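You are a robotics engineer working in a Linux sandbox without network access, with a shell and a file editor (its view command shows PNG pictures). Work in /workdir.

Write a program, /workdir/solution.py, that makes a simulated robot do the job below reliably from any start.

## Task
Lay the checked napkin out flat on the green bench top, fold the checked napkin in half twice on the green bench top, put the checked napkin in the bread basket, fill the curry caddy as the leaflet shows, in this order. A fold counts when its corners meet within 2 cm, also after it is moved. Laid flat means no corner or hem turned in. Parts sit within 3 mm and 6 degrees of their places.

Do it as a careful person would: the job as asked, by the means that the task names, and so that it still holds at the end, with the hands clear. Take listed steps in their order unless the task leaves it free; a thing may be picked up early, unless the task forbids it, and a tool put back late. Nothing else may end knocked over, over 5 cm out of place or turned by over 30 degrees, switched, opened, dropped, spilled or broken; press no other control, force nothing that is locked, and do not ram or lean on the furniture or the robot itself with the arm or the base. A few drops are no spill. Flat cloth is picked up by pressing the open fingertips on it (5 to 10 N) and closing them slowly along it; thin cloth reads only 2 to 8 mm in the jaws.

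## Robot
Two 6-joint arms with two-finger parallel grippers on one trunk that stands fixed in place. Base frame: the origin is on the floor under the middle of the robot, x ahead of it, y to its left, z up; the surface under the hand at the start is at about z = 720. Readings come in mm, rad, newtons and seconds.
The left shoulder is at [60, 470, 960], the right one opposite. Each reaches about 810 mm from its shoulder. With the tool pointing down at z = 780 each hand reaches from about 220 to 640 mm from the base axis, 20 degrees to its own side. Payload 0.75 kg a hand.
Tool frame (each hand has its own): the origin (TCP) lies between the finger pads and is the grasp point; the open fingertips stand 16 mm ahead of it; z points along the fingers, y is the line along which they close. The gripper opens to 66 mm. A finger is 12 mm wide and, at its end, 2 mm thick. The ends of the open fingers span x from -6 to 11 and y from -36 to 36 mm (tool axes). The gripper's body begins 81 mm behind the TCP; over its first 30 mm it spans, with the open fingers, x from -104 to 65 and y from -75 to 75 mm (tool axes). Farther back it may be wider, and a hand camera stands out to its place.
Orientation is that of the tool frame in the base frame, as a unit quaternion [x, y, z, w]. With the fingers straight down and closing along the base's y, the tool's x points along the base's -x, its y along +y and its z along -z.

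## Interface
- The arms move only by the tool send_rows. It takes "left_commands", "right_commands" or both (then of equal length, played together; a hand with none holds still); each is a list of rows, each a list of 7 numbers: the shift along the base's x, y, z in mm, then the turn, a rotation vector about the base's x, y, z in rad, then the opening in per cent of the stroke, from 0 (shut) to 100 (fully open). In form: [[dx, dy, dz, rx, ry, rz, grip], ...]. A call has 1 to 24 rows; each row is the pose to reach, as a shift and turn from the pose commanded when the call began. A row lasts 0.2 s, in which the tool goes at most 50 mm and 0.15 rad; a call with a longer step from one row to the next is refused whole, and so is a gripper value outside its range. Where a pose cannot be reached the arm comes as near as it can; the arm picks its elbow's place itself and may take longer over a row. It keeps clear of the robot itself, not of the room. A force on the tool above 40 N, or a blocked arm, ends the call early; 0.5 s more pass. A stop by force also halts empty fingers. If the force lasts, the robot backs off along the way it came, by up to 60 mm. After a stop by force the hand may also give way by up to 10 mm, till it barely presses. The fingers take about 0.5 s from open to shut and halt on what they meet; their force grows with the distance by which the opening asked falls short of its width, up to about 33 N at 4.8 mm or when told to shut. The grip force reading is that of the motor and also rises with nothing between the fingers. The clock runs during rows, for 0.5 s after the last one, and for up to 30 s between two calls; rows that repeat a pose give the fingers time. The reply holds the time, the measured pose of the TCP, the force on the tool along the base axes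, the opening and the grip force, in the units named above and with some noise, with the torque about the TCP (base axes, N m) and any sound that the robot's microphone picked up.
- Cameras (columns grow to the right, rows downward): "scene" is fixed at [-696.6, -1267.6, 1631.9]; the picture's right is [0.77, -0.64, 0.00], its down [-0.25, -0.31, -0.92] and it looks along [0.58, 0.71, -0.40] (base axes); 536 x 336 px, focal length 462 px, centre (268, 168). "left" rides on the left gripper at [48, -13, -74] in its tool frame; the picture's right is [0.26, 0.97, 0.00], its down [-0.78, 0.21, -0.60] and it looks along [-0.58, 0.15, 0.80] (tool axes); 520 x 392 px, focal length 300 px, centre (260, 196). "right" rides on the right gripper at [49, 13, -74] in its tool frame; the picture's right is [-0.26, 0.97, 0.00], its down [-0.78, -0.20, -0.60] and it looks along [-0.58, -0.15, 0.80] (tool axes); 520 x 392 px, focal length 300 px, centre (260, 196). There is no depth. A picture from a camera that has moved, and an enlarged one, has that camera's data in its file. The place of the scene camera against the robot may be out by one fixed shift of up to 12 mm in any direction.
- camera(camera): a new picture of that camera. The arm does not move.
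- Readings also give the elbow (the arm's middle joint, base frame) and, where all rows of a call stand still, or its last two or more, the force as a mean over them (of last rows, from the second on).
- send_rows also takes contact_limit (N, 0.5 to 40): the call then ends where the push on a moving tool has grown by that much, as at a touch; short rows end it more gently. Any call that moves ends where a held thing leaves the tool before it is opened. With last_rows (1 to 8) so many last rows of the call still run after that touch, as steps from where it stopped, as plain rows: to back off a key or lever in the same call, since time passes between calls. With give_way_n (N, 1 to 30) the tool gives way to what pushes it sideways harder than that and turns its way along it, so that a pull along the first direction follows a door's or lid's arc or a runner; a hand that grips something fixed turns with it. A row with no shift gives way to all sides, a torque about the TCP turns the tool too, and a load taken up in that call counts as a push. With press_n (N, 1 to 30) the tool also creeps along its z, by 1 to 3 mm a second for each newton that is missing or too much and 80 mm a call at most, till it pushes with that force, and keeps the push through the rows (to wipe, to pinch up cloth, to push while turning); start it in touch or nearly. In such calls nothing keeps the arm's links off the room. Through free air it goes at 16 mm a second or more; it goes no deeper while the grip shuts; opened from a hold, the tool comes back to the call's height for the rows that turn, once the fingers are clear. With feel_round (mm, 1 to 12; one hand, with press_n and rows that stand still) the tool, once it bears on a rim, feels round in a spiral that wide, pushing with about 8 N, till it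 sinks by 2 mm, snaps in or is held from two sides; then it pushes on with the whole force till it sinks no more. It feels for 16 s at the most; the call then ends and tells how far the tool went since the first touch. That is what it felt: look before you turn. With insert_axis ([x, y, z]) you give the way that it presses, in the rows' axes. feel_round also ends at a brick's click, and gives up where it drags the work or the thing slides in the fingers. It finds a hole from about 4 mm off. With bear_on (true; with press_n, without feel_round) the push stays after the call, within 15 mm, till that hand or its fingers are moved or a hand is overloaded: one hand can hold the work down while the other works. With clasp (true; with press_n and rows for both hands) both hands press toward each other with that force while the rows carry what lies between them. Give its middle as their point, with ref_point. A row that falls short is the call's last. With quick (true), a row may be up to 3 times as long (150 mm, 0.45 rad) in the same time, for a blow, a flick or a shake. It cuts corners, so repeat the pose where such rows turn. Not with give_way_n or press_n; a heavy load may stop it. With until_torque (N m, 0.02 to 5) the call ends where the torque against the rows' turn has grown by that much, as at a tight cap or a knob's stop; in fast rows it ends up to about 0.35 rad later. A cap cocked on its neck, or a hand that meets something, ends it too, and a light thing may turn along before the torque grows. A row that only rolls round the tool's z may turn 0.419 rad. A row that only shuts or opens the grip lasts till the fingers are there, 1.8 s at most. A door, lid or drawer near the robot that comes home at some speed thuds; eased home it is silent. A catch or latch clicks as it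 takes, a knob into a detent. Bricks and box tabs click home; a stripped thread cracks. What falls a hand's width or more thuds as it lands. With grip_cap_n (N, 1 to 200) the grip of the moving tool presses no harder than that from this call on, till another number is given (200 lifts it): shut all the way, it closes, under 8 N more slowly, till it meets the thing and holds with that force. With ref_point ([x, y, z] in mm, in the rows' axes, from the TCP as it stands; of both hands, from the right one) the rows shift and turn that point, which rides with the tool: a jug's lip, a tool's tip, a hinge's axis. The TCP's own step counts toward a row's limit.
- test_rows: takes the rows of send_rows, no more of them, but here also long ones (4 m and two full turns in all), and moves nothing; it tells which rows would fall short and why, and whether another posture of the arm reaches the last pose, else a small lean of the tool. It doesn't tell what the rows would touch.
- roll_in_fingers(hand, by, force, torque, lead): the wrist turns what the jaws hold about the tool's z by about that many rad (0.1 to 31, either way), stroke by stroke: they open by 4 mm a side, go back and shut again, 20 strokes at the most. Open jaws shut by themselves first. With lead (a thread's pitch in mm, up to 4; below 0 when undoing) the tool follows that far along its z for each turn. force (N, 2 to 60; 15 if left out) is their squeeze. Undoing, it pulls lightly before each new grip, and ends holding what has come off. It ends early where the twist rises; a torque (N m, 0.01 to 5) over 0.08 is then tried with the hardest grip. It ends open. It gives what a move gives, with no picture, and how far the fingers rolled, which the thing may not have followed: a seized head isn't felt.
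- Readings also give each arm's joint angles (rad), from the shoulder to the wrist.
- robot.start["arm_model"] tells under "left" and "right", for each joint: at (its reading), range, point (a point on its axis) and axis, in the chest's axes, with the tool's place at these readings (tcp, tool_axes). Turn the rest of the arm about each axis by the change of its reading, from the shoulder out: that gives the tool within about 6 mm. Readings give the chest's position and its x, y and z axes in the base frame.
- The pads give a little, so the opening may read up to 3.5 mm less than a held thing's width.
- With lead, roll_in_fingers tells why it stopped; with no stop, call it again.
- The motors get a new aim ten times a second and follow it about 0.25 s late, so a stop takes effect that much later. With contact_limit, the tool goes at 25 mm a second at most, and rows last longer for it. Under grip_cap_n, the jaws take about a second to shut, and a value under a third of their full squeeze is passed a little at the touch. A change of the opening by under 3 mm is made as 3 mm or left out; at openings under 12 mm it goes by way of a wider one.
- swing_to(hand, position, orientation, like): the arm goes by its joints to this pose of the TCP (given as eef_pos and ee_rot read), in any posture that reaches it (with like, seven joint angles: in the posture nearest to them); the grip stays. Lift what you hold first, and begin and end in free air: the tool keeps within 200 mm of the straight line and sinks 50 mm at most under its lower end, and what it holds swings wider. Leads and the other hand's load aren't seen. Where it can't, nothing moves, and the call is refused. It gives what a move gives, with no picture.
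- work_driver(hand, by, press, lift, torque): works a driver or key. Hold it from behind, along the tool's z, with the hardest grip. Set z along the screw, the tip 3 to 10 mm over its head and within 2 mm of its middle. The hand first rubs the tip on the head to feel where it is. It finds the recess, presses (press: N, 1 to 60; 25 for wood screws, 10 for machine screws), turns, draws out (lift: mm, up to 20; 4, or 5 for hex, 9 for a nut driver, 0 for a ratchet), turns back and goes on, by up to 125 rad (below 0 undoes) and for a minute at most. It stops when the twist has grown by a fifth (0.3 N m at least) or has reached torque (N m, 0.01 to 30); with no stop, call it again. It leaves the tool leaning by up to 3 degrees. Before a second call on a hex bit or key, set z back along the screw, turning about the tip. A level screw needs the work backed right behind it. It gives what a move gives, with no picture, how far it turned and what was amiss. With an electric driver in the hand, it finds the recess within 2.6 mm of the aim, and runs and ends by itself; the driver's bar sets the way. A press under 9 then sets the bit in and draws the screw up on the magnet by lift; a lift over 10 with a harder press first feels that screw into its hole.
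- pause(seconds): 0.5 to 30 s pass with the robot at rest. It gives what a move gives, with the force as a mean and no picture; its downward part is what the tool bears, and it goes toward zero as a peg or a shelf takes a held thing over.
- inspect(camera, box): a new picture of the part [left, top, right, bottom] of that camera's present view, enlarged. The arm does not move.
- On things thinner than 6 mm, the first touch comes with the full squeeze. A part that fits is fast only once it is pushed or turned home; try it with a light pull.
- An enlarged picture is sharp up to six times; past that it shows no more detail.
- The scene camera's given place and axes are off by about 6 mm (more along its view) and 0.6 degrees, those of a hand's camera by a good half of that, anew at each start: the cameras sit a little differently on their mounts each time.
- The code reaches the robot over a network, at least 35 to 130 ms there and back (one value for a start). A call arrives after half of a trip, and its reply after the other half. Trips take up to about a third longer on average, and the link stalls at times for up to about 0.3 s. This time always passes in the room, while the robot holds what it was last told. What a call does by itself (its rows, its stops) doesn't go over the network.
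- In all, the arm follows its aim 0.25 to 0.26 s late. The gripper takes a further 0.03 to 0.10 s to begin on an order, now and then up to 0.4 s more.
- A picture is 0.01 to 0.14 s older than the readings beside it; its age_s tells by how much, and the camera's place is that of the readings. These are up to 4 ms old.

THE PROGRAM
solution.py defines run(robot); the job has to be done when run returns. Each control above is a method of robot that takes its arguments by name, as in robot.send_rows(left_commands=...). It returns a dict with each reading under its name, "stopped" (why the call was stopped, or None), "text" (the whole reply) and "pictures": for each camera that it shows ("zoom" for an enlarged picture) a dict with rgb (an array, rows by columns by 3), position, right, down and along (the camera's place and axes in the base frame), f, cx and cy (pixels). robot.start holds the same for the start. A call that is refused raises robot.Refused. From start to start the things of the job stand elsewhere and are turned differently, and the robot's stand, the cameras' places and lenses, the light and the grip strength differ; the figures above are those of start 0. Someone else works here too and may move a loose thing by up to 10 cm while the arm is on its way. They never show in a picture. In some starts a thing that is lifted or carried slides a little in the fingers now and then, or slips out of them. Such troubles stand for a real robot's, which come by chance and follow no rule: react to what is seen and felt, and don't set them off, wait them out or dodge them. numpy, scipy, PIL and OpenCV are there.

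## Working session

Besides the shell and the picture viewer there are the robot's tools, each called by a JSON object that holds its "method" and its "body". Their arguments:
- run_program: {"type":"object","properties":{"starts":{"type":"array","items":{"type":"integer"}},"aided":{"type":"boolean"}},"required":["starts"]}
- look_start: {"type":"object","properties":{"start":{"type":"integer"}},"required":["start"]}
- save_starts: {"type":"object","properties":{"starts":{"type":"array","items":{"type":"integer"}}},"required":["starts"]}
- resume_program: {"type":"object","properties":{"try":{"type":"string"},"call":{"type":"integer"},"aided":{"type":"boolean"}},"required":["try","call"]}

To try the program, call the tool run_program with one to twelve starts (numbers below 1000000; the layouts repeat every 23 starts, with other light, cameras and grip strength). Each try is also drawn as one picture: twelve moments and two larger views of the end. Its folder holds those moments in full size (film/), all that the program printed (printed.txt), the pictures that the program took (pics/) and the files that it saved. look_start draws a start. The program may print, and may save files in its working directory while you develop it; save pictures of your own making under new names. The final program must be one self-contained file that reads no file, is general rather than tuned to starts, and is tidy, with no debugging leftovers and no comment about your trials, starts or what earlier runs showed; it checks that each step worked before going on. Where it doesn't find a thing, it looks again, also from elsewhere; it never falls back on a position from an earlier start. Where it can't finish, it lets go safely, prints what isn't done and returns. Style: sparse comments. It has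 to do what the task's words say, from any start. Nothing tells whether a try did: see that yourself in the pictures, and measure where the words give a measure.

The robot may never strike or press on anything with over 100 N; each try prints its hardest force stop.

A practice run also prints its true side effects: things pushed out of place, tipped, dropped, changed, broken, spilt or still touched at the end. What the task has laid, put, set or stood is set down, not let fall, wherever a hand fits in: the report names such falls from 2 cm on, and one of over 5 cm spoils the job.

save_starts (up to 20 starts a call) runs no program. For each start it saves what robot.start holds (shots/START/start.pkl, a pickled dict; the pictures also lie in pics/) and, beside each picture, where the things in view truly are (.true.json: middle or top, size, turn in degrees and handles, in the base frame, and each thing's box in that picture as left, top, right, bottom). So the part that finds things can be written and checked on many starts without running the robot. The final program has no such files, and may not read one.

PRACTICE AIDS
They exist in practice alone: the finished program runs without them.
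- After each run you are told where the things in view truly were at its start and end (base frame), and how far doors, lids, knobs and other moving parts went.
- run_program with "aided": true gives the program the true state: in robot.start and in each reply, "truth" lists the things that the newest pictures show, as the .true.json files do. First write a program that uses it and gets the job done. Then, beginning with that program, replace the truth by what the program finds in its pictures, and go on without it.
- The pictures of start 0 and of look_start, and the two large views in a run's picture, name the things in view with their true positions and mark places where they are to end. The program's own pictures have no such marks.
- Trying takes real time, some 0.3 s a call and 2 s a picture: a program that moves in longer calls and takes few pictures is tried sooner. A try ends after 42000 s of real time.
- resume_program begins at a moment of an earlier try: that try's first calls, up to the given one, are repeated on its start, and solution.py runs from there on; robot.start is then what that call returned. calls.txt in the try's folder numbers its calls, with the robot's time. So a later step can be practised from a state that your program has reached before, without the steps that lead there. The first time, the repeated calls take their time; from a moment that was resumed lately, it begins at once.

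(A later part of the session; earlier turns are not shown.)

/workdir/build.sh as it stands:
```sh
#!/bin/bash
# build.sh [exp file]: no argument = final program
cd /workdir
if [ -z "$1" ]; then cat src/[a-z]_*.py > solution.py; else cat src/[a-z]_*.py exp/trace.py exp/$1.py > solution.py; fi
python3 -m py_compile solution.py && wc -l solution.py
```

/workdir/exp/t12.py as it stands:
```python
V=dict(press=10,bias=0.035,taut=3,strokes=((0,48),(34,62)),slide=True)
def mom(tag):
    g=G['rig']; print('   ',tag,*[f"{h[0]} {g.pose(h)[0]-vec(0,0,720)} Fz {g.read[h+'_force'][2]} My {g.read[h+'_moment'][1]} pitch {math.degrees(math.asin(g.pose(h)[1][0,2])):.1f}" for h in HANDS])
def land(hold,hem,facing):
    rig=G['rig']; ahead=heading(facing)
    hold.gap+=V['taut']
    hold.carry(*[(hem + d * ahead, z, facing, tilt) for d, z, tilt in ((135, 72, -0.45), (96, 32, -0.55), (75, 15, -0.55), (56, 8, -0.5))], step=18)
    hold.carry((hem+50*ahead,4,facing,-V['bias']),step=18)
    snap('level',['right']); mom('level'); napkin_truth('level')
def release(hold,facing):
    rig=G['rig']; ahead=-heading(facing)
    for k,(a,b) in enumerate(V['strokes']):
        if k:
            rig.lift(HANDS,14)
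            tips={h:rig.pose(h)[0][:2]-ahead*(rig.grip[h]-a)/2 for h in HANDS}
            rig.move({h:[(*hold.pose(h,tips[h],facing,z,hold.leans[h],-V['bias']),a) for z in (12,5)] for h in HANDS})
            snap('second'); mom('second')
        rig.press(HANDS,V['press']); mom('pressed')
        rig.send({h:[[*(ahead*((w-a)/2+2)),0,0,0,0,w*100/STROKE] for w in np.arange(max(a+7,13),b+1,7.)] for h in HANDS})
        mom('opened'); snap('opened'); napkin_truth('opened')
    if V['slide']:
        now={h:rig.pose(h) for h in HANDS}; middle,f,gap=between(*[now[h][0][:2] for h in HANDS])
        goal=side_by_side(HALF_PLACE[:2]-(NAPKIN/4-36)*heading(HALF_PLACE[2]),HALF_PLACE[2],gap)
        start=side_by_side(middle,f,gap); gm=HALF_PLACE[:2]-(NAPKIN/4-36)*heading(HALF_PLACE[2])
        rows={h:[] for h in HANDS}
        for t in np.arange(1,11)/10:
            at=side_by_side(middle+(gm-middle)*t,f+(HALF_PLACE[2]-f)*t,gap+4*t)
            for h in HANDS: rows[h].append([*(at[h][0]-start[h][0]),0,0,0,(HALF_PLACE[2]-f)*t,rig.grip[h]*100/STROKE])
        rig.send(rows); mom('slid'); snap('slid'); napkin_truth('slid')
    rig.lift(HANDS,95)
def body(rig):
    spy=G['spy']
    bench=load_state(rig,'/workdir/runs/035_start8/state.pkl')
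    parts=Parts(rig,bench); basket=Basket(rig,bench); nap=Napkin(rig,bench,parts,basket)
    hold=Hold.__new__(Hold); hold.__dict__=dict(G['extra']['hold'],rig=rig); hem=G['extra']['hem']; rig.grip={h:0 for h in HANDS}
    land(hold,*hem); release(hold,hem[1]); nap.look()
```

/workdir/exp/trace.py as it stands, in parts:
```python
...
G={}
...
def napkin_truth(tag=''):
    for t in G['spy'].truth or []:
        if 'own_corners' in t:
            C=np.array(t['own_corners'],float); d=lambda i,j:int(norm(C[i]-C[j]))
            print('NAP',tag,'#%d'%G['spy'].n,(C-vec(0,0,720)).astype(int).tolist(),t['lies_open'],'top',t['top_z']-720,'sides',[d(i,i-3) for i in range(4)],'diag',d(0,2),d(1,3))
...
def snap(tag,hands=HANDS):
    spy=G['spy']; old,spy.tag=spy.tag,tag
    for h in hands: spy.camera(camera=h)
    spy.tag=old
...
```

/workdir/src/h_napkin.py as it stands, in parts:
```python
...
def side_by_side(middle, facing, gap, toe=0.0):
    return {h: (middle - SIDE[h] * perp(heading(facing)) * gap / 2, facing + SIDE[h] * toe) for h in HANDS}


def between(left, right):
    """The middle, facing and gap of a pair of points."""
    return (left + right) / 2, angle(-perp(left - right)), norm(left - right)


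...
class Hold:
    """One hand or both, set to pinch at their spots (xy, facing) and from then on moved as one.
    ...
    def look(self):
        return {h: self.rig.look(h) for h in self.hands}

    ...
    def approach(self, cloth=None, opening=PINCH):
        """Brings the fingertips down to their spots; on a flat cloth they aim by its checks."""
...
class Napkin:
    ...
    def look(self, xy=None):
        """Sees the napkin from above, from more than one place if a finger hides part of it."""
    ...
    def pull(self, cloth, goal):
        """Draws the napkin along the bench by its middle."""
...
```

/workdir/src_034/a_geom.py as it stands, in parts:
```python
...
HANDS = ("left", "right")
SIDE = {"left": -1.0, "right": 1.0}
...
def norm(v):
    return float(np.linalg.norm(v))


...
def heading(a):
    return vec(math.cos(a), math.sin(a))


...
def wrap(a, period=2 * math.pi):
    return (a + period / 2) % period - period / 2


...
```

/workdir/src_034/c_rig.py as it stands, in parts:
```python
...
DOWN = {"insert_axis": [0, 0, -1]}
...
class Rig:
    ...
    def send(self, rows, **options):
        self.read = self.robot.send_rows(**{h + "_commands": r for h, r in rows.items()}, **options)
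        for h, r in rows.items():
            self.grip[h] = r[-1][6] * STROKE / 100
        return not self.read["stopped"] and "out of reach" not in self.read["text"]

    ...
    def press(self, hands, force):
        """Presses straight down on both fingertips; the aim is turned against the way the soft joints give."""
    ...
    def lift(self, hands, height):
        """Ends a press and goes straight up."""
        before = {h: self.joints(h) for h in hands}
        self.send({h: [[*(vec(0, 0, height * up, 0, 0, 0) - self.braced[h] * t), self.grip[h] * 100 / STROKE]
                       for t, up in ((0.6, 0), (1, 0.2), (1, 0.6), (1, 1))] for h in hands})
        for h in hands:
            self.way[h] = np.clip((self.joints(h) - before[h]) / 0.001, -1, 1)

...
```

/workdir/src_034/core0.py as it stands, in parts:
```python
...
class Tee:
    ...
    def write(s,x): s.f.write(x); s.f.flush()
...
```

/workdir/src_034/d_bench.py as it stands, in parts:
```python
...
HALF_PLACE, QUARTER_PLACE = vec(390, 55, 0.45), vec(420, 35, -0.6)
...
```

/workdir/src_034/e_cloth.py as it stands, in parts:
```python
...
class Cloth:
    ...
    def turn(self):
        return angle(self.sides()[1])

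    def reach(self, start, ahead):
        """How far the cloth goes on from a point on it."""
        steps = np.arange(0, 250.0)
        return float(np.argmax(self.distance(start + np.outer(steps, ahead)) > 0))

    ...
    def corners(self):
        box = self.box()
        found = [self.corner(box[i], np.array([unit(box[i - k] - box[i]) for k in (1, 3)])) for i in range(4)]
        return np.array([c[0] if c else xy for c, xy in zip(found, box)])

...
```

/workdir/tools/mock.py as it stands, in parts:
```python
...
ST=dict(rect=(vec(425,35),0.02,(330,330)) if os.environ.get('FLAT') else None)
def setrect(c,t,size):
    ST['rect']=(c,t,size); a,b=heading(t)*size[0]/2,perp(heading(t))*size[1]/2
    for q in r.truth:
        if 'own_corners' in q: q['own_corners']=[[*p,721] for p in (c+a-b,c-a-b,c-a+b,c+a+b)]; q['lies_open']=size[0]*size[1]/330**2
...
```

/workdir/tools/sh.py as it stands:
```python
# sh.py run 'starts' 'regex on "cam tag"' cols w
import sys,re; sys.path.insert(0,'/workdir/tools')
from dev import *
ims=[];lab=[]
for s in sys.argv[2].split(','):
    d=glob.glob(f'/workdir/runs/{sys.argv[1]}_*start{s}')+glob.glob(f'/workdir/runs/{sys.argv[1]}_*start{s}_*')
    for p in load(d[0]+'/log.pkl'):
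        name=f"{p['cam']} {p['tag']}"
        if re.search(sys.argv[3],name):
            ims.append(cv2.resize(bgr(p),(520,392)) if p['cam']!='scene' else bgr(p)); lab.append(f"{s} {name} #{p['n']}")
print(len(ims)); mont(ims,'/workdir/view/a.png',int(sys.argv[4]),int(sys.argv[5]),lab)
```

{"method": "resume_program", "body": {"try": "035_start8", "call": 159, "aided": true}}

```text
start 8: the program ran to its end; ended at 237 s after 23 calls; force stops 0; side effects: none; picture: runs/036_start8/film.png
truly, at the start (base frame, mm): checked napkin middle [462.0, 57.0, 739.0], its own corners [[354.0, 78.0, 721.0], [396.0, -33.0, 725.0], [544.0, -14.0, 721.0], [531.0, 199.0, 721.0]], 28% lying open; green bench top top [590.0, 63.0, 720.0], turned -90.0 degrees; roti basket top [385.0, -232.0, 724.0], turned -89.0 degrees; curry caddy middle [571.0, 323.0, 732.0], turned 23.0 degrees; yellow dhal pot middle [394.0, 492.0, 741.0], turned 61.0 degrees; red curry pot middle [409.0, 266.0, 741.0], turned -93.0 degrees; red pot lid middle [306.0, 451.0, 732.0], turned 118.0 degrees; green chutney pot middle [590.0, 476.0, 741.0], turned -163.0 degrees; green pot lid middle [320.0, 309.0, 732.0], turned 76.0 degrees; bread basket middle [385.0, -232.0, 737.0], turned -89.0 degrees
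truly, at the end (base frame, mm): checked napkin middle [380.0, 63.0, 723.0], its own corners [[399.0, -102.0, 722.0], [379.0, -125.0, 721.0], [233.0, 175.0, 721.0], [251.0, 176.0, 722.0]], 52% lying open; green bench top top [590.0, 63.0, 720.0], turned -90.0 degrees; roti basket top [385.0, -306.0, 724.0], turned -91.0 degrees; curry caddy middle [571.0, 323.0, 732.0], turned 23.0 degrees; yellow dhal pot middle [394.0, 492.0, 741.0], turned 61.0 degrees; yellow pot lid middle [477.0, 385.0, 732.0], turned -75.0 degrees; red curry pot middle [404.0, 343.0, 741.0], turned -83.0 degrees; red pot lid middle [306.0, 451.0, 732.0], turned 118.0 degrees; green chutney pot middle [590.0, 476.0, 741.0], turned -163.0 degrees; green pot lid middle [320.0, 309.0, 732.0], turned 76.0 degrees; bread basket middle [385.0, -306.0, 737.0], turned -91.0 degrees
```

```bash
cd /workdir && ls runs | tail -1 && cut -c1-230 runs/036_start8/log.txt; python3 tools/sh.py 036 '8' 'second|opened|slid|look' 4 400
```

```text
036_start8
    level l [321.5 168.    6.9] Fz -2.0 My 0.07 pitch -1.9 r [ 328.9 -135.     6.7] Fz -0.9 My 0.05 pitch -1.9
NAP level #3 [[324, -136, 1], [268, -144, 1], [252, 177, 1], [301, 185, 1]] 0.5 top 28.0 sides [56, 321, 49, 321] diag 321 330
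    touch l [323.7 166.8   3.7] F[-0.1 -0.8 17. ] o2.0 r [ 329.8 -134.8    2.5] F[-1.6 -1.2 13.8] o2.0
    pressed l [323.7 166.8   3.7] Fz 17.0 My 0.1 pitch -1.1 r [ 329.8 -134.8    2.5] Fz 13.8 My -0.08 pitch -1.3
    opened l [306.5 168.1   4. ] Fz 13.1 My -0.39 pitch -0.6 r [ 314.4 -137.5    2.7] Fz 12.8 My -0.34 pitch -0.7
NAP opened #7 [[319, -132, 1], [278, -150, 1], [259, 181, 1], [281, 179, 2]] 0.52 top 19.0 sides [44, 331, 22, 313] diag 318 329
    second l [305.6 172.2  10.3] Fz 1.0 My 0.03 pitch -1.8 r [ 312.8 -140.     8. ] Fz 1.0 My 0.0 pitch -2.0
    touch l [306.5 171.8   4.1] F[-0.7 -1.  10.4] o33.5 r [ 313.7 -139.2    2.6] F[-1.5  0.2 10.4] o33.9
    pressed l [306.5 171.8   4.1] Fz 10.4 My -0.16 pitch -1.6 r [ 313.7 -139.2    2.6] Fz 10.4 My -0.24 pitch -2.0
    opened l [298.7 172.2   4.5] Fz 8.4 My -0.31 pitch -1.5 r [ 307.  -140.     2.8] Fz 8.1 My -0.32 pitch -1.5
NAP opened #15 [[306, -135, 1], [279, -148, 1], [258, 184, 1], [275, 178, 2]] 0.51 top 22.0 sides [29, 332, 18, 314] diag 322 326
    slid l [278.7 176.1   4.5] Fz 8.9 My -0.37 pitch -1.5 r [ 402.8 -107.3    2.7] Fz 12.5 My -0.36 pitch -4.1
NAP slid #18 [[400, -102, 1], [380, -125, 1], [235, 176, 1], [253, 177, 2]] 0.51 top 23.0 sides [30, 334, 18, 315] diag 323 327
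 look #19-23 t=236 () -> Cloth(0.52)
NAP look #23 [[399, -102, 2], [379, -125, 1], [233, 175, 1], [251, 176, 2]] 0.52 top 24.0 sides [30, 333, 18, 314] diag 322 327
     seen [[232, 182], [381, -129], [532, -55], [388, 256]] box [172.9 344.1] lengths [168.5 172.1 343.1 344.1] bite 14.2 D [18, 30, 314, 322, 327, 333]
END t=236 real 354
10
```

View /workdir/view/a.png

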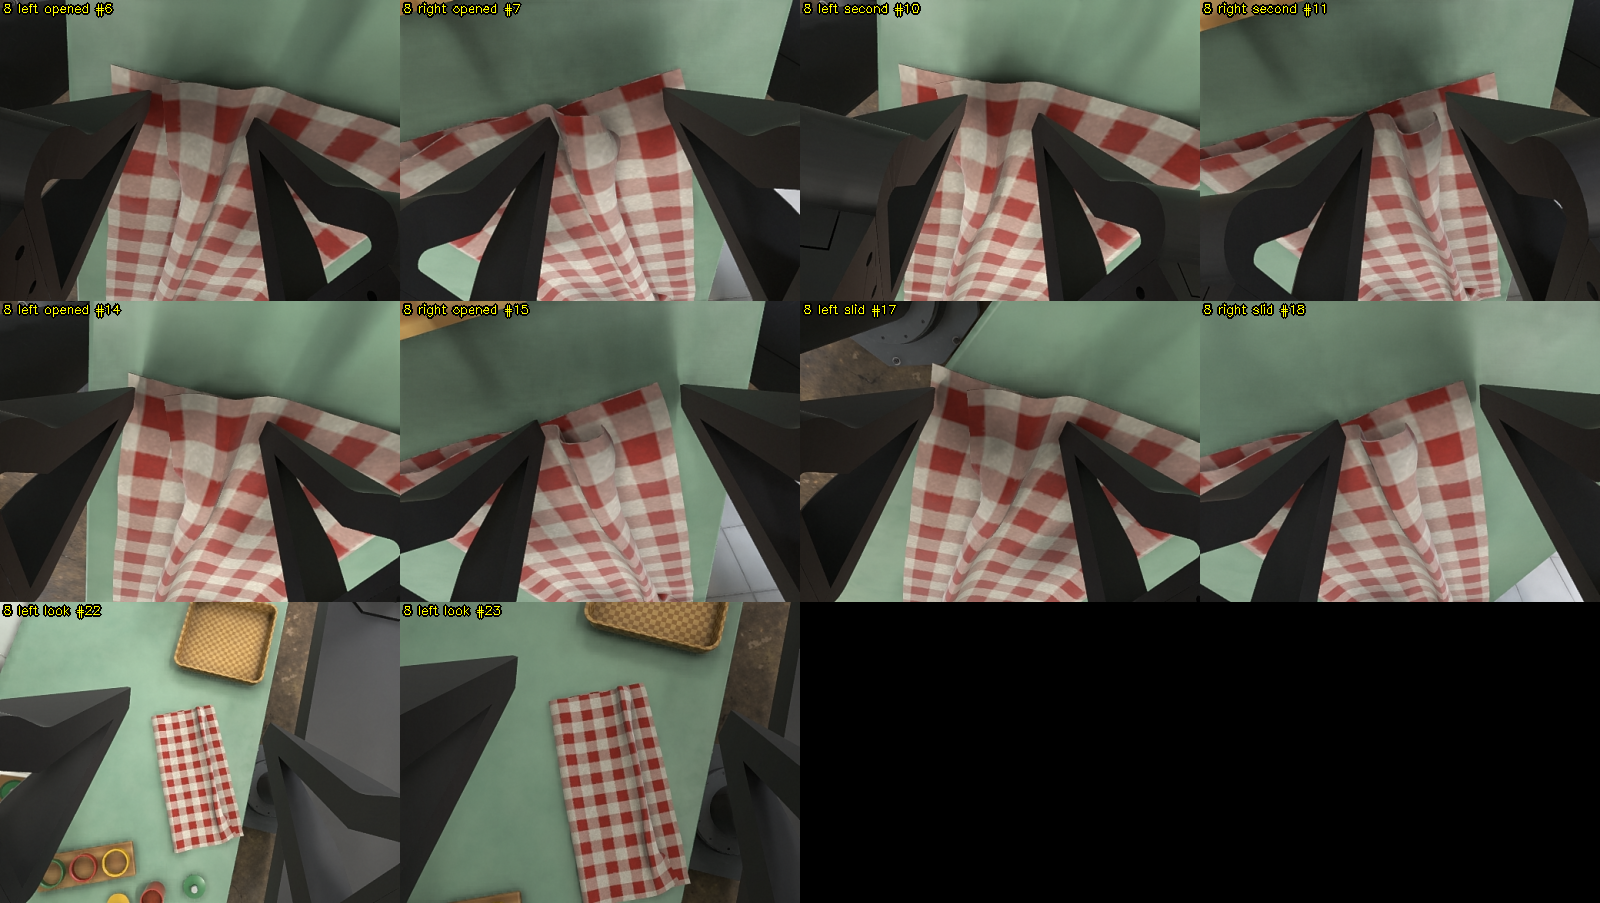

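```bash
cd /workdir
for s in 0 1 2 3 4 5 6 7 8 9 10 11; do grep -h -B14 -A3 " first_fold #" runs/031_start$s/log.txt | grep -E "NAP (up|hang|flung|look|topp)|first_fold|gap" | cut -c1-170 | sed "s/^/$s /"; done | head -70; grep -n "FLING" -A2 src_030/h_napkin.py src_032/h_napkin.py | head -30; cat tools/chain.py | head -70
```

```text
0 NAP look #288 [[570, -213, 7], [260, -203, 1], [244, 112, 1], [541, 91, 1]] 0.95 top 13.0 sides [310, 315, 297, 305] diag 460 406
0      seen [[239, 111], [255, -213], [565, -209], [547, 105]] box [329.1 337. ] gaps [10.9 18.4  6.6 24.5]
0    ! call 298 t=422.2 first_fold.pinch ['stopped in row 4 (left hand): the held thing left the tool; the commanded pose is now the measured one']
0 NAP up #300 [[523, -241, 6], [271, -201, 1], [254, 113, 5], [556, 67, 1]] 0.89 top 51.0 sides [255, 314, 305, 309] diag 444 391
0  first_fold #288-300 t=422 (Cloth(0.97)) -> EXC
1 NAP look #256 [[584, 197, 1], [261, 178, 13], [257, -138, 1], [558, -100, 1]] 0.95 top 22.0 sides [323, 316, 303, 298] diag 468 406
1      seen [[257, 183], [259, -135], [589, -97], [581, 199]] box [334.4 340.7] gaps [16.3  8.1 34.1  9. ]
1 NAP up #268 [[543, 207, 1], [290, 188, 13], [277, -136, 1], [527, -90, 1]] 0.82 top 50.0 sides [253, 324, 254, 297] diag 434 365
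1 NAP hang2 #271 [[319, 196, 69], [291, 158, 58], [426, -129, 51], [425, -106, 56]] 0.11 top 216.0 sides [48, 317, 23, 320] diag 342 296
1 NAP flung #276 [[379, 259, 1], [396, 247, 1], [586, -23, 1], [587, 4, 1]] 0.41 top 71.0 sides [20, 330, 27, 329] diag 349 309
1 NAP flung #277 [[379, 259, 1], [396, 247, 1], [586, -23, 1], [587, 4, 1]] 0.41 top 71.0 sides [20, 330, 27, 329] diag 349 309
1  first_fold #256-280 t=386 (Cloth(0.98)) -> None
1 NAP look #285 [[358, 240, 1], [379, 230, 1], [563, -44, 1], [562, -19, 1]] 0.51 top 24.0 sides [23, 330, 25, 329] diag 350 309
1      seen [[244, 146], [434, -126], [558, -44], [356, 244]] box [172.  352.7] gaps [17.8 10.5 19.5 14.3]
2 NAP look #224 [[239, 187, 1], [247, -139, 7], [576, -132, 1], [573, 194, 1]] 0.99 top 17.0 sides [326, 329, 326, 334] diag 464 466
2      seen [[243, -135], [569, -129], [571, 195], [237, 189]] box [338. 340.] gaps [10.3 12.1  7.1 12.1]
2 NAP up #236 [[264, 185, 1], [281, -141, 7], [560, -128, 2], [541, 202, 1]] 0.84 top 51.0 sides [326, 279, 330, 277] diag 430 430
2 NAP hang2 #239 [[295, 164, 44], [443, -107, 71], [452, -100, 29], [288, 176, 48]] 0.1 top 212.0 sides [309, 43, 321, 14] diag 307 323
2 NAP flung #244 [[397, 252, 1], [555, -26, 15], [565, -7, 1], [399, 273, 3]] 0.43 top 73.0 sides [320, 25, 325, 21] diag 308 337
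2 NAP flung #245 [[397, 252, 1], [555, -26, 15], [565, -7, 1], [399, 273, 3]] 0.44 top 73.0 sides [320, 25, 325, 21] diag 308 337
2  first_fold #224-248 t=335 (Cloth(1.00)) -> None
2 NAP look #256 [[382, 232, 1], [524, -58, 21], [571, -19, 1], [378, 251, 1]] 0.53 top 30.0 sides [323, 64, 331, 19] diag 314 342
2      seen [[242, 162], [432, -124], [568, -16], [378, 254]] box [184.5 346.7] gaps [13.1  6.8 17.2 10.5]
3 NAP look #188 [[572, -125, 1], [575, 195, 1], [254, 215, 6], [238, -115, 5]] 0.98 top 10.0 sides [320, 321, 330, 334] diag 465 457
3      seen [[235, -111], [569, -121], [573, 195], [253, 217]] box [337.2 337.8] gaps [ 8.2  8.2 16.5 10.9]
3 NAP up #200 [[546, -121, 1], [549, 197, 1], [278, 216, 6], [262, -116, 5]] 0.84 top 50.0 sides [318, 271, 332, 284] diag 430 424
3 NAP hang2 #203 [[446, -112, 45], [300, 174, 48], [289, 177, 52], [442, -115, 50]] 0.08 top 213.0 sides [321, 12, 329, 7] diag 328 322
3 NAP flung #208 [[589, 3, 1], [399, 259, 2], [389, 258, 1], [569, 5, 1]] 0.41 top 76.0 sides [318, 10, 310, 20] diag 324 305
3 NAP flung #209 [[589, 3, 1], [399, 259, 2], [389, 258, 1], [569, 5, 1]] 0.41 top 76.0 sides [318, 10, 310, 20] diag 324 305
3  first_fold #188-212 t=292 (Cloth(1.00)) -> None
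3 NAP look #217 [[563, -25, 1], [384, 243, 1], [373, 242, 1], [545, -19, 1]] 0.49 top 19.0 sides [322, 11, 312, 18] diag 327 307
3      seen [[242, 164], [432, -120], [562, -18], [382, 246]] box [168.3 342. ] gaps [ 3.8  4.6 13.9 12.9]
4 NAP look #237 [[581, 191, 1], [266, 179, 22], [247, -141, 1], [583, -141, 3]] 0.99 top 22.0 sides [315, 321, 336, 332] diag 470 450
4      seen [[173, -499], [233, -485], [581, 191], [261, 187]] box [420.6 699.3] gaps [356.9 999.    4.6  94.9]
4 NAP up #249 [[567, 175, 1], [251, 159, 21], [247, -106, 1], [542, -146, 3]] 0.84 top 45.0 sides [317, 265, 297, 321] diag 425 421
4 NAP hang2 #252 [[451, 166, 1], [240, 95, 23], [287, 59, 101], [243, 8, 2]] 0.25 top 213.0 sides [223, 97, 119, 261] diag 219 89
4 NAP flung #257 [[470, 207, 1], [326, 206, 1], [411, 166, 5], [326, 129, 1]] 0.17 top 72.0 sides [144, 94, 92, 163] diag 71 77
4 NAP flung #258 [[470, 207, 1], [326, 206, 1], [411, 166, 5], [326, 129, 1]] 0.17 top 72.0 sides [144, 94, 92, 163] diag 71 77
4  first_fold #237-261 t=358 (Cloth(1.29)) -> None
4 NAP look #266 [[467, 206, 1], [323, 204, 1], [379, 153, 28], [325, 123, 1]] 0.24 top 57.0 sides [144, 80, 67, 164] diag 106 81
4      seen [[262, 121], [427, 126], [460, 217], [273, 262]] box [173.3 212.5] gaps [28.2 51.7 38.3 22.2]
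5 NAP look #252 [[562, -120, 1], [452, 132, 1], [208, 182, 1], [232, -144, 9]] 0.94 top 19.0 sides [274, 249, 326, 330] diag 465 353
5      seen [[213, 179], [233, -149], [561, -123], [477, 181]] box [337.8 338.6] gaps [ 7.5  6.4 13.2 68.1]
5 NAP up #264 [[524, -126, 1], [423, 129, 1], [251, 191, 1], [261, -133, 10]] 0.74 top 57.0 sides [274, 182, 324, 263] diag 418 308
5 NAP hang2 #267 [[430, -97, 32], [295, 180, 37], [282, 193, 84], [411, -100, 67]] 0.1 top 212.0 sides [308, 50, 320, 39] diag 329 304
5 NAP flung #272 [[581, 25, 1], [374, 242, 1], [345, 254, 3], [558, -2, 1]] 0.43 top 72.0 sides [299, 31, 333, 35] diag 328 305
5 NAP flung #273 [[581, 25, 1], [374, 242, 1], [345, 254, 3], [558, -2, 1]] 0.43 top 72.0 sides [299, 31, 333, 35] diag 328 305
5  first_fold #252-276 t=389 (Cloth(0.97)) -> None
5 NAP look #281 [[553, -13, 1], [375, 222, 1], [337, 238, 4], [532, -33, 1]] 0.54 top 31.0 sides [294, 41, 333, 29] diag 331 299
5      seen [[240, 158], [422, -118], [560, -8], [374, 240]] box [191.8 341.5] gaps [10.8  4.5 24.8 35.1]
6 NAP look #173 [[571, -142, 1], [564, 192, 1], [237, 194, 10], [234, -140, 1]] 1.0 top 10.0 sides [334, 327, 334, 337] diag 473 468
6      seen [[233, -137], [569, -145], [567, 185], [239, 195]] box [338.8 343.4] gaps [ 8.5  6.2 13.   5.6]
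6 NAP up #185 [[556, -128, 1], [532, 203, 1], [273, 201, 11], [266, -131, 1]] 0.82 top 57.0 sides [331, 259, 332, 290] diag 434 426
6 NAP hang2 #188 [[440, -94, 22], [290, 190, 61], [241, 164, 116], [437, -96, 56]] 0.16 top 221.0 sides [323, 78, 331, 34] diag 339 321
6 NAP flung #193 [[575, 11, 1], [375, 271, 1], [282, 80, 6], [567, 15, 1]] 0.47 top 83.0 sides [328, 212, 292, 8] diag 301 320
6 NAP flung #194 [[575, 11, 1], [375, 271, 1], [282, 80, 6], [567, 14, 1]] 0.47 top 83.0 sides [328, 212, 292, 8] diag 301 320
6  first_fold #173-197 t=282 (Cloth(1.03)) -> None
6 NAP look #205 [[569, 0, 1], [355, 252, 1], [273, 35, 7], [533, -13, 1]] 0.54 top 31.0 sides [330, 232, 264, 38] diag 298 319
6      seen [[238, 154], [424, -116], [570, -2], [360, 250]] box [213.6 335.2] gaps [44.5 28.1  6.  15.4]
7 NAP look #199 [[235, -229, 1], [551, -209, 1], [569, 107, 6], [233, 104, 2]] 1.0 top 12.0 sides [316, 316, 336, 333] diag 473 446
7      seen [[237, -231], [549, -231], [571, 103], [237, 103]] box [340. 340.] gaps [ 7.1 22.8  4.4  5.7]
7 NAP up #211 [[257, -228, 1], [517, -206, 1], [534, 107, 7], [250, 105, 3]] 0.84 top 52.0 sides [260, 313, 284, 333] diag 434 409
7 NAP hang2 #214 [[429, -133, 36], [428, -114, 54], [310, 178, 53], [276, 142, 48]] 0.1 top 214.0 sides [26, 314, 49, 314] diag 333 297
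7 NAP flung #219 [[560, -16, 1], [564, 13, 1], [393, 274, 7], [395, 268, 1]] 0.4 top 75.0 sides [29, 312, 8, 328] diag 334 305
7 NAP flung #220 [[560, -16, 1], [564, 13, 1], [393, 274, 7], [395, 268, 1]] 0.4 top 75.0 sides [29, 312, 8, 328] diag 334 305
7  first_fold #199-223 t=294 (Cloth(1.02)) -> None
7 NAP look #228 [[537, -43, 1], [539, -19, 1], [377, 250, 6], [379, 244, 2]] 0.5 top 19.0 sides [24, 314, 7, 327] diag 333 307
7      seen [[242, 156], [434, -126], [554, -38], [382, 248]] box [173.9 343.6] gaps [ 5.8  6.3 23.3  6.3]
8 NAP flung #116 [[251, -151, -80], [434, -148, 53], [421, 171, 51], [262, 177, -66]] 0.58 top 86.0 sides [226, 319, 197, 328] diag 386 386
8 NAP look #126 [[241, -148, 2], [574, -148, 4], [579, 177, 1], [245, 187, 1]] 0.99 top 8.0 sides [333, 325, 334, 335] diag 468 469
src_032/h_napkin.py:10:SPREAD_FLING = ((0, 340, 0), (118, 330, -0.25), (243, 345, -0.4), (243, 280, -0.35), (218, 145, -0.1), (128, 78, 0.2), (88, 62, 0.4))
src_032/h_napkin.py:11:FOLD_FLING = ((15, 197, -0.15), (144, 203, -0.3), (158, 148, -0.3), (118, 65, -0.25), (60, 56, -0.25))
src_032/h_napkin.py-12-
src_032/h_napkin.py-13-
--
src_032/h_napkin.py:154:        self.fling(end, facing, way, FOLD_FLING)
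src_032/h_napkin.py-155-        self.carry(*[(end - ahead * d, z, facing, -way * tilt) for d, z, tilt in ((45, 42, 0.3), (20, 26, 0.35), (0, 12, 0.4))], step=20)
src_032/h_napkin.py-156-        rig.set_grip({h: 22 for h in self.hands})
--
src_032/h_napkin.py:286:        hold.fling(end, 0.0, way, SPREAD_FLING)
src_032/h_napkin.py-287-
src_032/h_napkin.py-288-    def spread(self, hold, way):
# 2D chain: x = outward (trailing) direction. rows: (B,R,2) incl. start pose
import numpy as np
def sim(rows,L,n,lag,c=1.45,kq=0.,mu=.3,T=None,dt=.0005,record=False):
    B,R,_=rows.shape; l=(L/n)[None]; T=T or (R-1)*.2+.55
    X=np.repeat(rows[None,:,0,0],n+1,0).astype(float); Z=rows[None,:,0,1]-l*np.arange(n+1)[:,None]; U=np.zeros_like(X); W=np.zeros_like(X)
    f1=rows[:,0].astype(float).copy(); f2=f1.copy(); first=np.full(B,np.nan); first2=first.copy(); worst=np.full(B,9.); tt=first.copy(); rec=[]; far=np.full(B,-1e9)
    w=np.ones((n+1,1)); w[0]=0; w[-1]=2
    for k in range(int(T/dt)):
        t=k*dt/.2; i=min(int(t),R-2); s=min(t-i,1); cmd=rows[:,i]*(1-s)+rows[:,i+1]*s
        f1+=(cmd-f1)*(dt/lag)[:,None]; f2+=(f1-f2)*(dt/lag)[:,None]
        if np.any(kq):
            tx,tz=np.gradient(X,axis=0),np.gradient(Z,axis=0); d=np.sqrt(tx*tx+tz*tz)+1e-6; nx,nz=-tz/d,tx/d; vn=U*nx+W*nz; f=kq*1e-3*abs(vn)*vn*dt; U=U-f*nx; W=W-f*nz
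        U*=1-c*dt; W=W*(1-c*dt)-9810*dt; x=X+U*dt; z=Z+W*dt; x[0]=f2[:,0]; z[0]=f2[:,1]
        for o in (0,1):
            a,b=slice(o,n,2),slice(o+1,n+1,2); dx=x[b]-x[a]; dz=z[b]-z[a]; d=np.sqrt(dx*dx+dz*dz); e=(d-l)/d/(w[a]+w[b]); dx*=e; dz*=e
            x[a]+=dx*w[a]; z[a]+=dz*w[a]; x[b]-=dx*w[b]; z[b]-=dz*w[b]
        pen=np.maximum(-z,0); z+=pen; x-=np.clip(x-X,-mu*pen,mu*pen)
        U=(x-X)/dt; W=(z-Z)/dt; X,Z=x,z
        if k%4==0:
            ang=np.arctan2(X[-1]-X[-2],Z[-2]-Z[-1]); hit=np.isnan(first)&(Z.min(0)<.01); first[hit]=ang[hit]; first2[hit]=np.arctan2(X[-1]-X[-4],Z[-4]-Z[-1])[hit]; tt[hit]=k*dt; far=np.maximum(far,X.max(0)); dx=X[-1]-X[0]; worst=np.where(np.isnan(first),worst,np.minimum(worst,(dx+Z[0]-L)-.22*np.minimum(dx,Z[0])))
        if record and k%int(.05/dt)==0: rec.append((X.copy(),Z.copy()))
    back=np.maximum(X[:-1]-X[1:],0).sum(0)
    return dict(first=first,first3=first2,t=tt,tip=X[-1],hand=f2,back=back,worst=worst,far=far,rec=rec,slack=L-(np.hypot(X[-1]-X[0],Z[0])))
def draw(r,j,path,x0=150):
    import cv2
    im=np.full((400,700,3),255,np.uint8); cv2.line(im,(0,380),(700,380),(0,128,0))
    for k,(X,Z) in enumerate(r['rec']):
        col=tuple(int(v) for v in cv2.applyColorMap(np.uint8([[k*255//len(r['rec'])]]),cv2.COLORMAP_JET)[0,0])
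        cv2.polylines(im,[np.c_[X[:,j]-x0,380-Z[:,j]].astype(np.int32)],False,col,1,cv2.LINE_AA)
    return imgrep: runs/031_start11/log.txt: No such file or directory
```

```bash
cd /workdir && python3 - <<'E'
p='exp/t12.py'; s=open(p).read()
s=s.replace("V=dict(press=10,bias=0.035,taut=3,strokes=((0,48),(34,62)),slide=True)","V=dict(press=18,bias=0.012,taut=3,strokes=((0,27),(27,55)),slide=False,land=((135,72,-.45),(96,42,-.6),(62,28,-.65),(68,17,-.6),(82,8,-.5),(58,7,-.3)))")
s=s.replace("in ((135, 72, -0.45), (96, 32, -0.55), (75, 15, -0.55), (56, 8, -0.5))]","in V['land']]")
s=s.replace("        if k:\n","        if k and a!=V['strokes'][k-1][1]:\n")
s=s.replace("        rig.press(HANDS,V['press']); mom('pressed')","        if not k or a!=V['strokes'][k-1][1]: rig.press(HANDS,V['press']); mom('pressed')")
s=s.replace("snap('level',['right'])","snap('level')")
s=s.replace("    rig.lift(HANDS,95)\n","")
s=s.replace("; nap.look()\n","\n")
open(p,'w').write(s)
E
./build.sh t12 && FLAT=1 python3 tools/mock.py 0 2>&1 | tail -3; tail -3 /tmp/mock_start0/log.txt | cut -c1-200
```

```text
1860 solution.py
mock time 12.200000000000001
    opened l [278.2 177.4   2.2] Fz 0 My 0 pitch -2.5 r [ 286.3 -148.2   -1.8] Fz 0 My 0 pitch -2.9
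NAP opened #12 [[590, -128, 1], [269, -121, 1], [270, 207, 1], [584, 189, 1]] 0.27 top 60.0 sides [321, 328, 314, 317] diag 463 441
END t=12 real 1
```

{"method": "resume_program", "body": {"try": "035_start8", "call": 159, "aided": true}}

```text
start 8: the program ran to its end; ended at 223 s after 11 calls; force stops 0; side effects: roti napkin is still touched; picture: runs/037_start8/film.png
truly, at the start (base frame, mm): checked napkin middle [462.0, 57.0, 739.0], its own corners [[354.0, 78.0, 721.0], [396.0, -33.0, 725.0], [544.0, -14.0, 721.0], [531.0, 199.0, 721.0]], 28% lying open; green bench top top [590.0, 63.0, 720.0], turned -90.0 degrees; roti basket top [385.0, -232.0, 724.0], turned -89.0 degrees; curry caddy middle [571.0, 323.0, 732.0], turned 23.0 degrees; yellow dhal pot middle [394.0, 492.0, 741.0], turned 61.0 degrees; red curry pot middle [409.0, 266.0, 741.0], turned -93.0 degrees; red pot lid middle [306.0, 451.0, 732.0], turned 118.0 degrees; green chutney pot middle [590.0, 476.0, 741.0], turned -163.0 degrees; green pot lid middle [320.0, 309.0, 732.0], turned 76.0 degrees; bread basket middle [385.0, -232.0, 737.0], turned -89.0 degrees
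truly, at the end (base frame, mm): checked napkin middle [332.0, 22.0, 722.0], its own corners [[289.0, -146.0, 721.0], [262.0, -151.0, 721.0], [221.0, 175.0, 717.0], [254.0, 190.0, 722.0]], 52% lying open; green bench top top [590.0, 63.0, 720.0], turned -90.0 degrees; roti basket top [385.0, -306.0, 724.0], turned -91.0 degrees; curry caddy middle [571.0, 323.0, 732.0], turned 23.0 degrees; yellow dhal pot middle [394.0, 492.0, 741.0], turned 61.0 degrees; yellow pot lid middle [477.0, 385.0, 732.0], turned -75.0 degrees; red curry pot middle [404.0, 343.0, 741.0], turned -83.0 degrees; green chutney pot middle [590.0, 476.0, 741.0], turned -163.0 degrees; bread basket middle [385.0, -306.0, 737.0], turned -91.0 degrees
```

```bash
cd /workdir && ls runs | tail -1 && cut -c1-230 runs/037_start8/log.txt; python3 tools/sh.py 037 '8' 'level|opened|slid|look' 4 400
```

```text
037_start8
    level l [321.1 168.5   6.5] Fz -1.5 My 0.03 pitch -0.3 r [ 329.2 -135.9    7.1] Fz -1.4 My 0.03 pitch -0.6
NAP level #4 [[324, -137, 1], [279, -147, 1], [252, 176, 1], [302, 188, 1]] 0.51 top 24.0 sides [46, 324, 51, 325] diag 321 335
    touch l [322.6 167.7   3.7] F[ 1.2 -2.  17.1] o2.0 r [ 330.1 -136.4    2.5] F[-1.2 -0.2 18.7] o2.0
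    pressed l [322.6 167.7   3.7] Fz 17.1 My -0.08 pitch 0.5 r [ 330.1 -136.4    2.5] Fz 18.7 My -0.11 pitch -0.1
    opened l [316.  169.7   3.7] Fz 17.4 My 0.12 pitch 0.8 r [ 322.4 -137.8    2.3] Fz 16.6 My -0.11 pitch 0.4
NAP opened #8 [[309, -133, 1], [279, -148, 1], [247, 176, 1], [283, 188, 1]] 0.52 top 17.0 sides [33, 325, 37, 322] diag 315 336
    opened l [299.1 170.4   3.3] Fz 17.9 My 0.09 pitch 0.6 r [ 308.5 -139.3    2. ] Fz 19.5 My -0.02 pitch 0.4
NAP opened #11 [[289, -146, 1], [262, -151, 1], [221, 175, -3], [254, 190, 2]] 0.52 top 18.0 sides [27, 328, 36, 337] diag 328 341
END t=222 real 204
6
```

View /workdir/view/a.png

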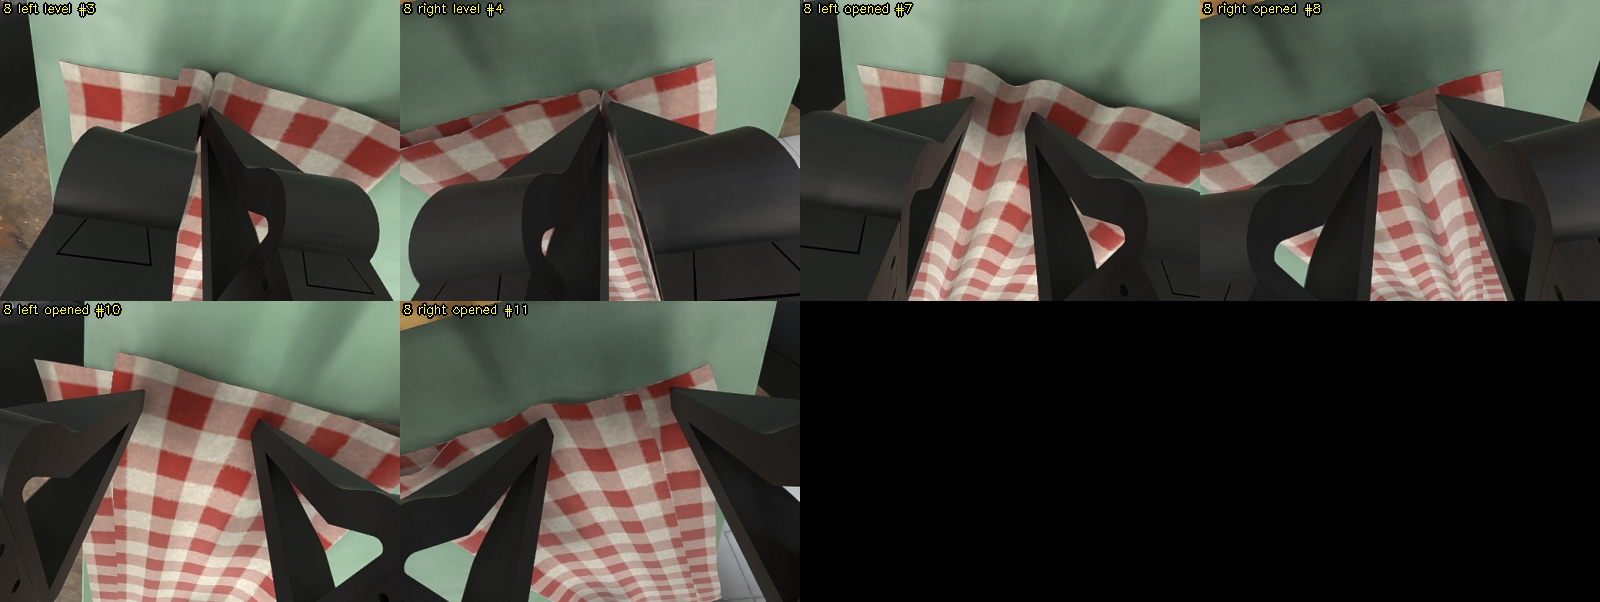

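```bash
cd /workdir
python3 - <<'E'
p='exp/t12.py'; s=open(p).read()
s=s.replace(s.split('\n')[0],"V=dict(press=14,bias=0.018,taut=3,strokes=((0,55),),slide=True,land=((135,72,-.45),(96,32,-.55),(75,15,-.55),(56,8,-.5)))")
s=s.replace("snap('level'); mom","snap('level',['right']); mom").replace("snap('opened');","snap('opened',['right']);").replace("snap('slid');","snap('slid',['right']);")
s=s.replace("def body(rig):",'''def pull(anchor,start,end,hard=18,soft=6):
    rig=G['rig']; hands=sorted(HANDS,key=lambda h:SIDE[h]*(anchor[1]-start[1]))
    a,p=hands; spots={a:anchor,p:start}
    for turned in ((),['left'],['right']):
        hold=Hold(rig,side_by_side(*between(spots['left'],spots['right'])),turned)
        if hold.leans: break
    print('leans',hold.leans,turned)
    hold.approach(opening=0)
    rig.press([a],hard); rig.press([p],soft); mom('anchored'); snap('anchored'); napkin_truth('anchored')
    n=math.ceil(norm(end-start)/9)
    rig.send({p:[[*((end-start)*k/n),0,0,0,0,0] for k in range(1,n+1)]},press_n=soft,**DOWN)
    mom('pulled'); snap('pulled'); napkin_truth('pulled')
    rig.lift(HANDS,95)
def body(rig):''')
s=s.replace("release(hold,hem[1])\n",'''release(hold,hem[1]); rig.lift(HANDS,95); print('BASE',spy.n)
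    cloth=nap.look(); print('BASE',spy.n)
    f=HALF_PLACE[2]+wrap(cloth.turn()-HALF_PLACE[2],math.pi/2); c=cloth.corners().mean(0); u=heading(f); c=c-u*cloth.reach(c,-u)
    pull(c+152*u,c+50*u,c-2*u); nap.look()
''')
open(p,'w').write(s)
E
./build.sh t12 && python3 - <<'E'
import subprocess,os
s=open('/workdir/tools/mock.py').read()
if 'HALF' not in s.split("ST=dict")[1][:200]:
    s=s.replace("def setrect(","if os.environ.get('HALF'): ST['rect']=(HALF_PLACE[:2],HALF_PLACE[2],(165,330))\ndef setrect(")
    open('/workdir/tools/mock.py','w').write(s)
E
HALF=1 python3 tools/mock.py 0 2>&1 | tail -3; tail -14 /tmp/mock_start0/log.txt | cut -c1-200
```

```text
1876 solution.py
mock time 31.1
NAP look #14 [[197, 65, 11], [293, 20, 1], [413, 67, 8], [273, 223, 23]] 0.27 top 60.0 sides [106, 129, 210, 175] diag 216 205
     seen [[243, 168], [387, -131], [537, -58], [393, 241]] box [167. 332.] lengths [166.9 166.9 332.  332. ] bite 4.0 D [106, 129, 175, 205, 210, 216]
BASE 14
leans {'left': np.float64(0.29999999999999993), 'right': np.float64(0.39999999999999986)} ['left']
    touch l [442.1  95.8   4.6] F[0 0 0] o2.0
    touch r [352.6  40.1   2.1] F[0 0 0] o2.0
    anchored l [442.1  95.8   4.6] Fz 0 My 0 pitch -17.4 r [352.6  40.1   2.1] Fz 0 My 0 pitch 20.0
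NAP anchored #21 [[197, 65, 11], [293, 20, 1], [413, 67, 8], [273, 223, 23]] 0.27 top 60.0 sides [106, 129, 210, 175] diag 216 205
    pulled l [442.1  95.8   4.6] Fz 0 My 0 pitch -17.4 r [304.4  17.6   1.8] Fz 0 My 0 pitch 19.5
NAP pulled #24 [[197, 65, 11], [293, 20, 1], [413, 67, 8], [273, 223, 23]] 0.27 top 60.0 sides [106, 129, 210, 175] diag 216 205
 look #25-28 t=31 () -> Cloth(0.50)
NAP look #28 [[197, 65, 11], [293, 20, 1], [413, 67, 8], [273, 223, 23]] 0.27 top 60.0 sides [106, 129, 210, 175] diag 216 205
     seen [[243, 168], [387, -131], [537, -58], [393, 241]] box [167. 332.] lengths [166.9 166.9 332.  332. ] bite 4.0 D [106, 129, 175, 205, 210, 216]
END t=31 real 2
```

{"method": "resume_program", "body": {"try": "035_start8", "call": 159, "aided": true}}

```text
start 8: the program ran to its end; ended at 246 s after 27 calls; force stops 0; side effects: none; picture: runs/038_start8/film.png
truly, at the start (base frame, mm): checked napkin middle [462.0, 57.0, 739.0], its own corners [[354.0, 78.0, 721.0], [396.0, -33.0, 725.0], [544.0, -14.0, 721.0], [531.0, 199.0, 721.0]], 28% lying open; green bench top top [590.0, 63.0, 720.0], turned -90.0 degrees; roti basket top [385.0, -232.0, 724.0], turned -89.0 degrees; curry caddy middle [571.0, 323.0, 732.0], turned 23.0 degrees; yellow dhal pot middle [394.0, 492.0, 741.0], turned 61.0 degrees; red curry pot middle [409.0, 266.0, 741.0], turned -93.0 degrees; red pot lid middle [306.0, 451.0, 732.0], turned 118.0 degrees; green chutney pot middle [590.0, 476.0, 741.0], turned -163.0 degrees; green pot lid middle [320.0, 309.0, 732.0], turned 76.0 degrees; bread basket middle [385.0, -232.0, 737.0], turned -89.0 degrees
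truly, at the end (base frame, mm): checked napkin middle [380.0, 57.0, 723.0], its own corners [[411.0, -98.0, 722.0], [384.0, -127.0, 721.0], [223.0, 156.0, 716.0], [239.0, 165.0, 722.0]], 51% lying open; green bench top top [590.0, 63.0, 720.0], turned -90.0 degrees; roti basket top [385.0, -306.0, 724.0], turned -91.0 degrees; curry caddy middle [571.0, 323.0, 732.0], turned 23.0 degrees; yellow dhal pot middle [394.0, 492.0, 741.0], turned 61.0 degrees; yellow pot lid middle [477.0, 385.0, 732.0], turned -75.0 degrees; red curry pot middle [404.0, 343.0, 741.0], turned -83.0 degrees; red pot lid middle [306.0, 451.0, 732.0], turned 118.0 degrees; green chutney pot middle [590.0, 476.0, 741.0], turned -163.0 degrees; green pot lid middle [320.0, 309.0, 732.0], turned 76.0 degrees; bread basket middle [385.0, -306.0, 737.0], turned -91.0 degrees
```

```bash
cd /workdir && ls runs | tail -1 && cut -c1-230 runs/038_start8/log.txt; python3 tools/sh.py 038 '8' 'anchored|opened|pulled|look' 4 400
```

```text
038_start8
    level l [321.4 167.7   7. ] Fz -0.7 My 0.03 pitch -1.0 r [ 329.  -135.3    6.3] Fz -0.7 My 0.03 pitch -1.0
NAP level #3 [[324, -136, 1], [269, -144, 1], [253, 178, 1], [301, 185, 1]] 0.52 top 28.0 sides [55, 322, 48, 321] diag 321 330
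    touch l [323.6 166.3   3.6] F[ 1.  -3.6 15.1] o2.0 r [ 331.5 -134.7    2.2] F[ 1.   2.9 16.5] o2.0
    pressed l [323.6 166.3   3.6] Fz 15.1 My -0.07 pitch 0.1 r [ 331.5 -134.7    2.2] Fz 16.5 My -0.04 pitch -0.2
    opened l [300.3 168.5   3.3] Fz 15.3 My -0.44 pitch -0.0 r [ 306.1 -138.6    2.1] Fz 16.7 My -0.36 pitch 0.0
NAP opened #6 [[313, -139, 1], [271, -149, 0], [254, 181, 1], [276, 185, 1]] 0.52 top 17.0 sides [43, 330, 22, 326] diag 325 334
    slid l [281.3 174.    3.8] Fz 16.2 My -0.44 pitch -0.6 r [ 403.3 -103.9    1.9] Fz 16.3 My -0.45 pitch -2.3
NAP slid #8 [[410, -100, 1], [377, -127, 1], [231, 171, 1], [250, 183, 1]] 0.52 top 19.0 sides [42, 331, 22, 325] diag 324 335
BASE 9
 look #9-13 t=230 () -> Cloth(0.52)
NAP look #13 [[408, -102, 2], [376, -129, 1], [229, 166, 1], [246, 176, 1]] 0.52 top 23.0 sides [41, 329, 19, 321] diag 322 331
     seen [[228, 176], [382, -135], [536, -61], [384, 252]] box [174.  348.7] lengths [171.  173.7 346.4 348.2] bite 18.0 D [19, 41, 321, 322, 329, 331]
BASE 13
leans {'left': np.float64(0.3999999999999999), 'right': np.float64(0.3499999999999999)} ['left']
    touch l [444.6  88.6   3.9] F[ 7.4 -5.  15.1] o0.0
    touch r [349.6  47.9   4.4] F[-0.3 -2.5  7.9] o0.0
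    anchored l [444.5  88.7   3.9] Fz 14.9 My 0.02 pitch -20.7 r [349.6  47.9   4.4] Fz 7.9 My 0.01 pitch 18.4
NAP anchored #20 [[404, -99, 2], [376, -127, 1], [233, 168, 1], [251, 178, 1]] 0.51 top 22.0 sides [39, 327, 20, 316] diag 317 329
    pulled l [439.9  88.1   3.8] Fz 17.4 My 0.06 pitch -21.7 r [318.8  23.2   4.9] Fz 7.2 My -0.01 pitch 18.8
NAP pulled #23 [[409, -98, 2], [382, -127, 1], [224, 156, -3], [240, 166, 2]] 0.51 top 23.0 sides [39, 324, 19, 313] diag 314 325
 look #24-27 t=245 () -> Cloth(0.51)
NAP look #27 [[411, -98, 2], [384, -127, 1], [223, 156, -4], [239, 165, 2]] 0.51 top 22.0 sides [39, 325, 19, 314] diag 316 326
     seen [[221, 160], [391, -130], [541, -49], [375, 245]] box [175.5 341.9] lengths [170.6 175.5 336.5 338.1] bite 25.0 D [19, 39, 314, 316, 325, 326]
END t=245 real 386
9
```

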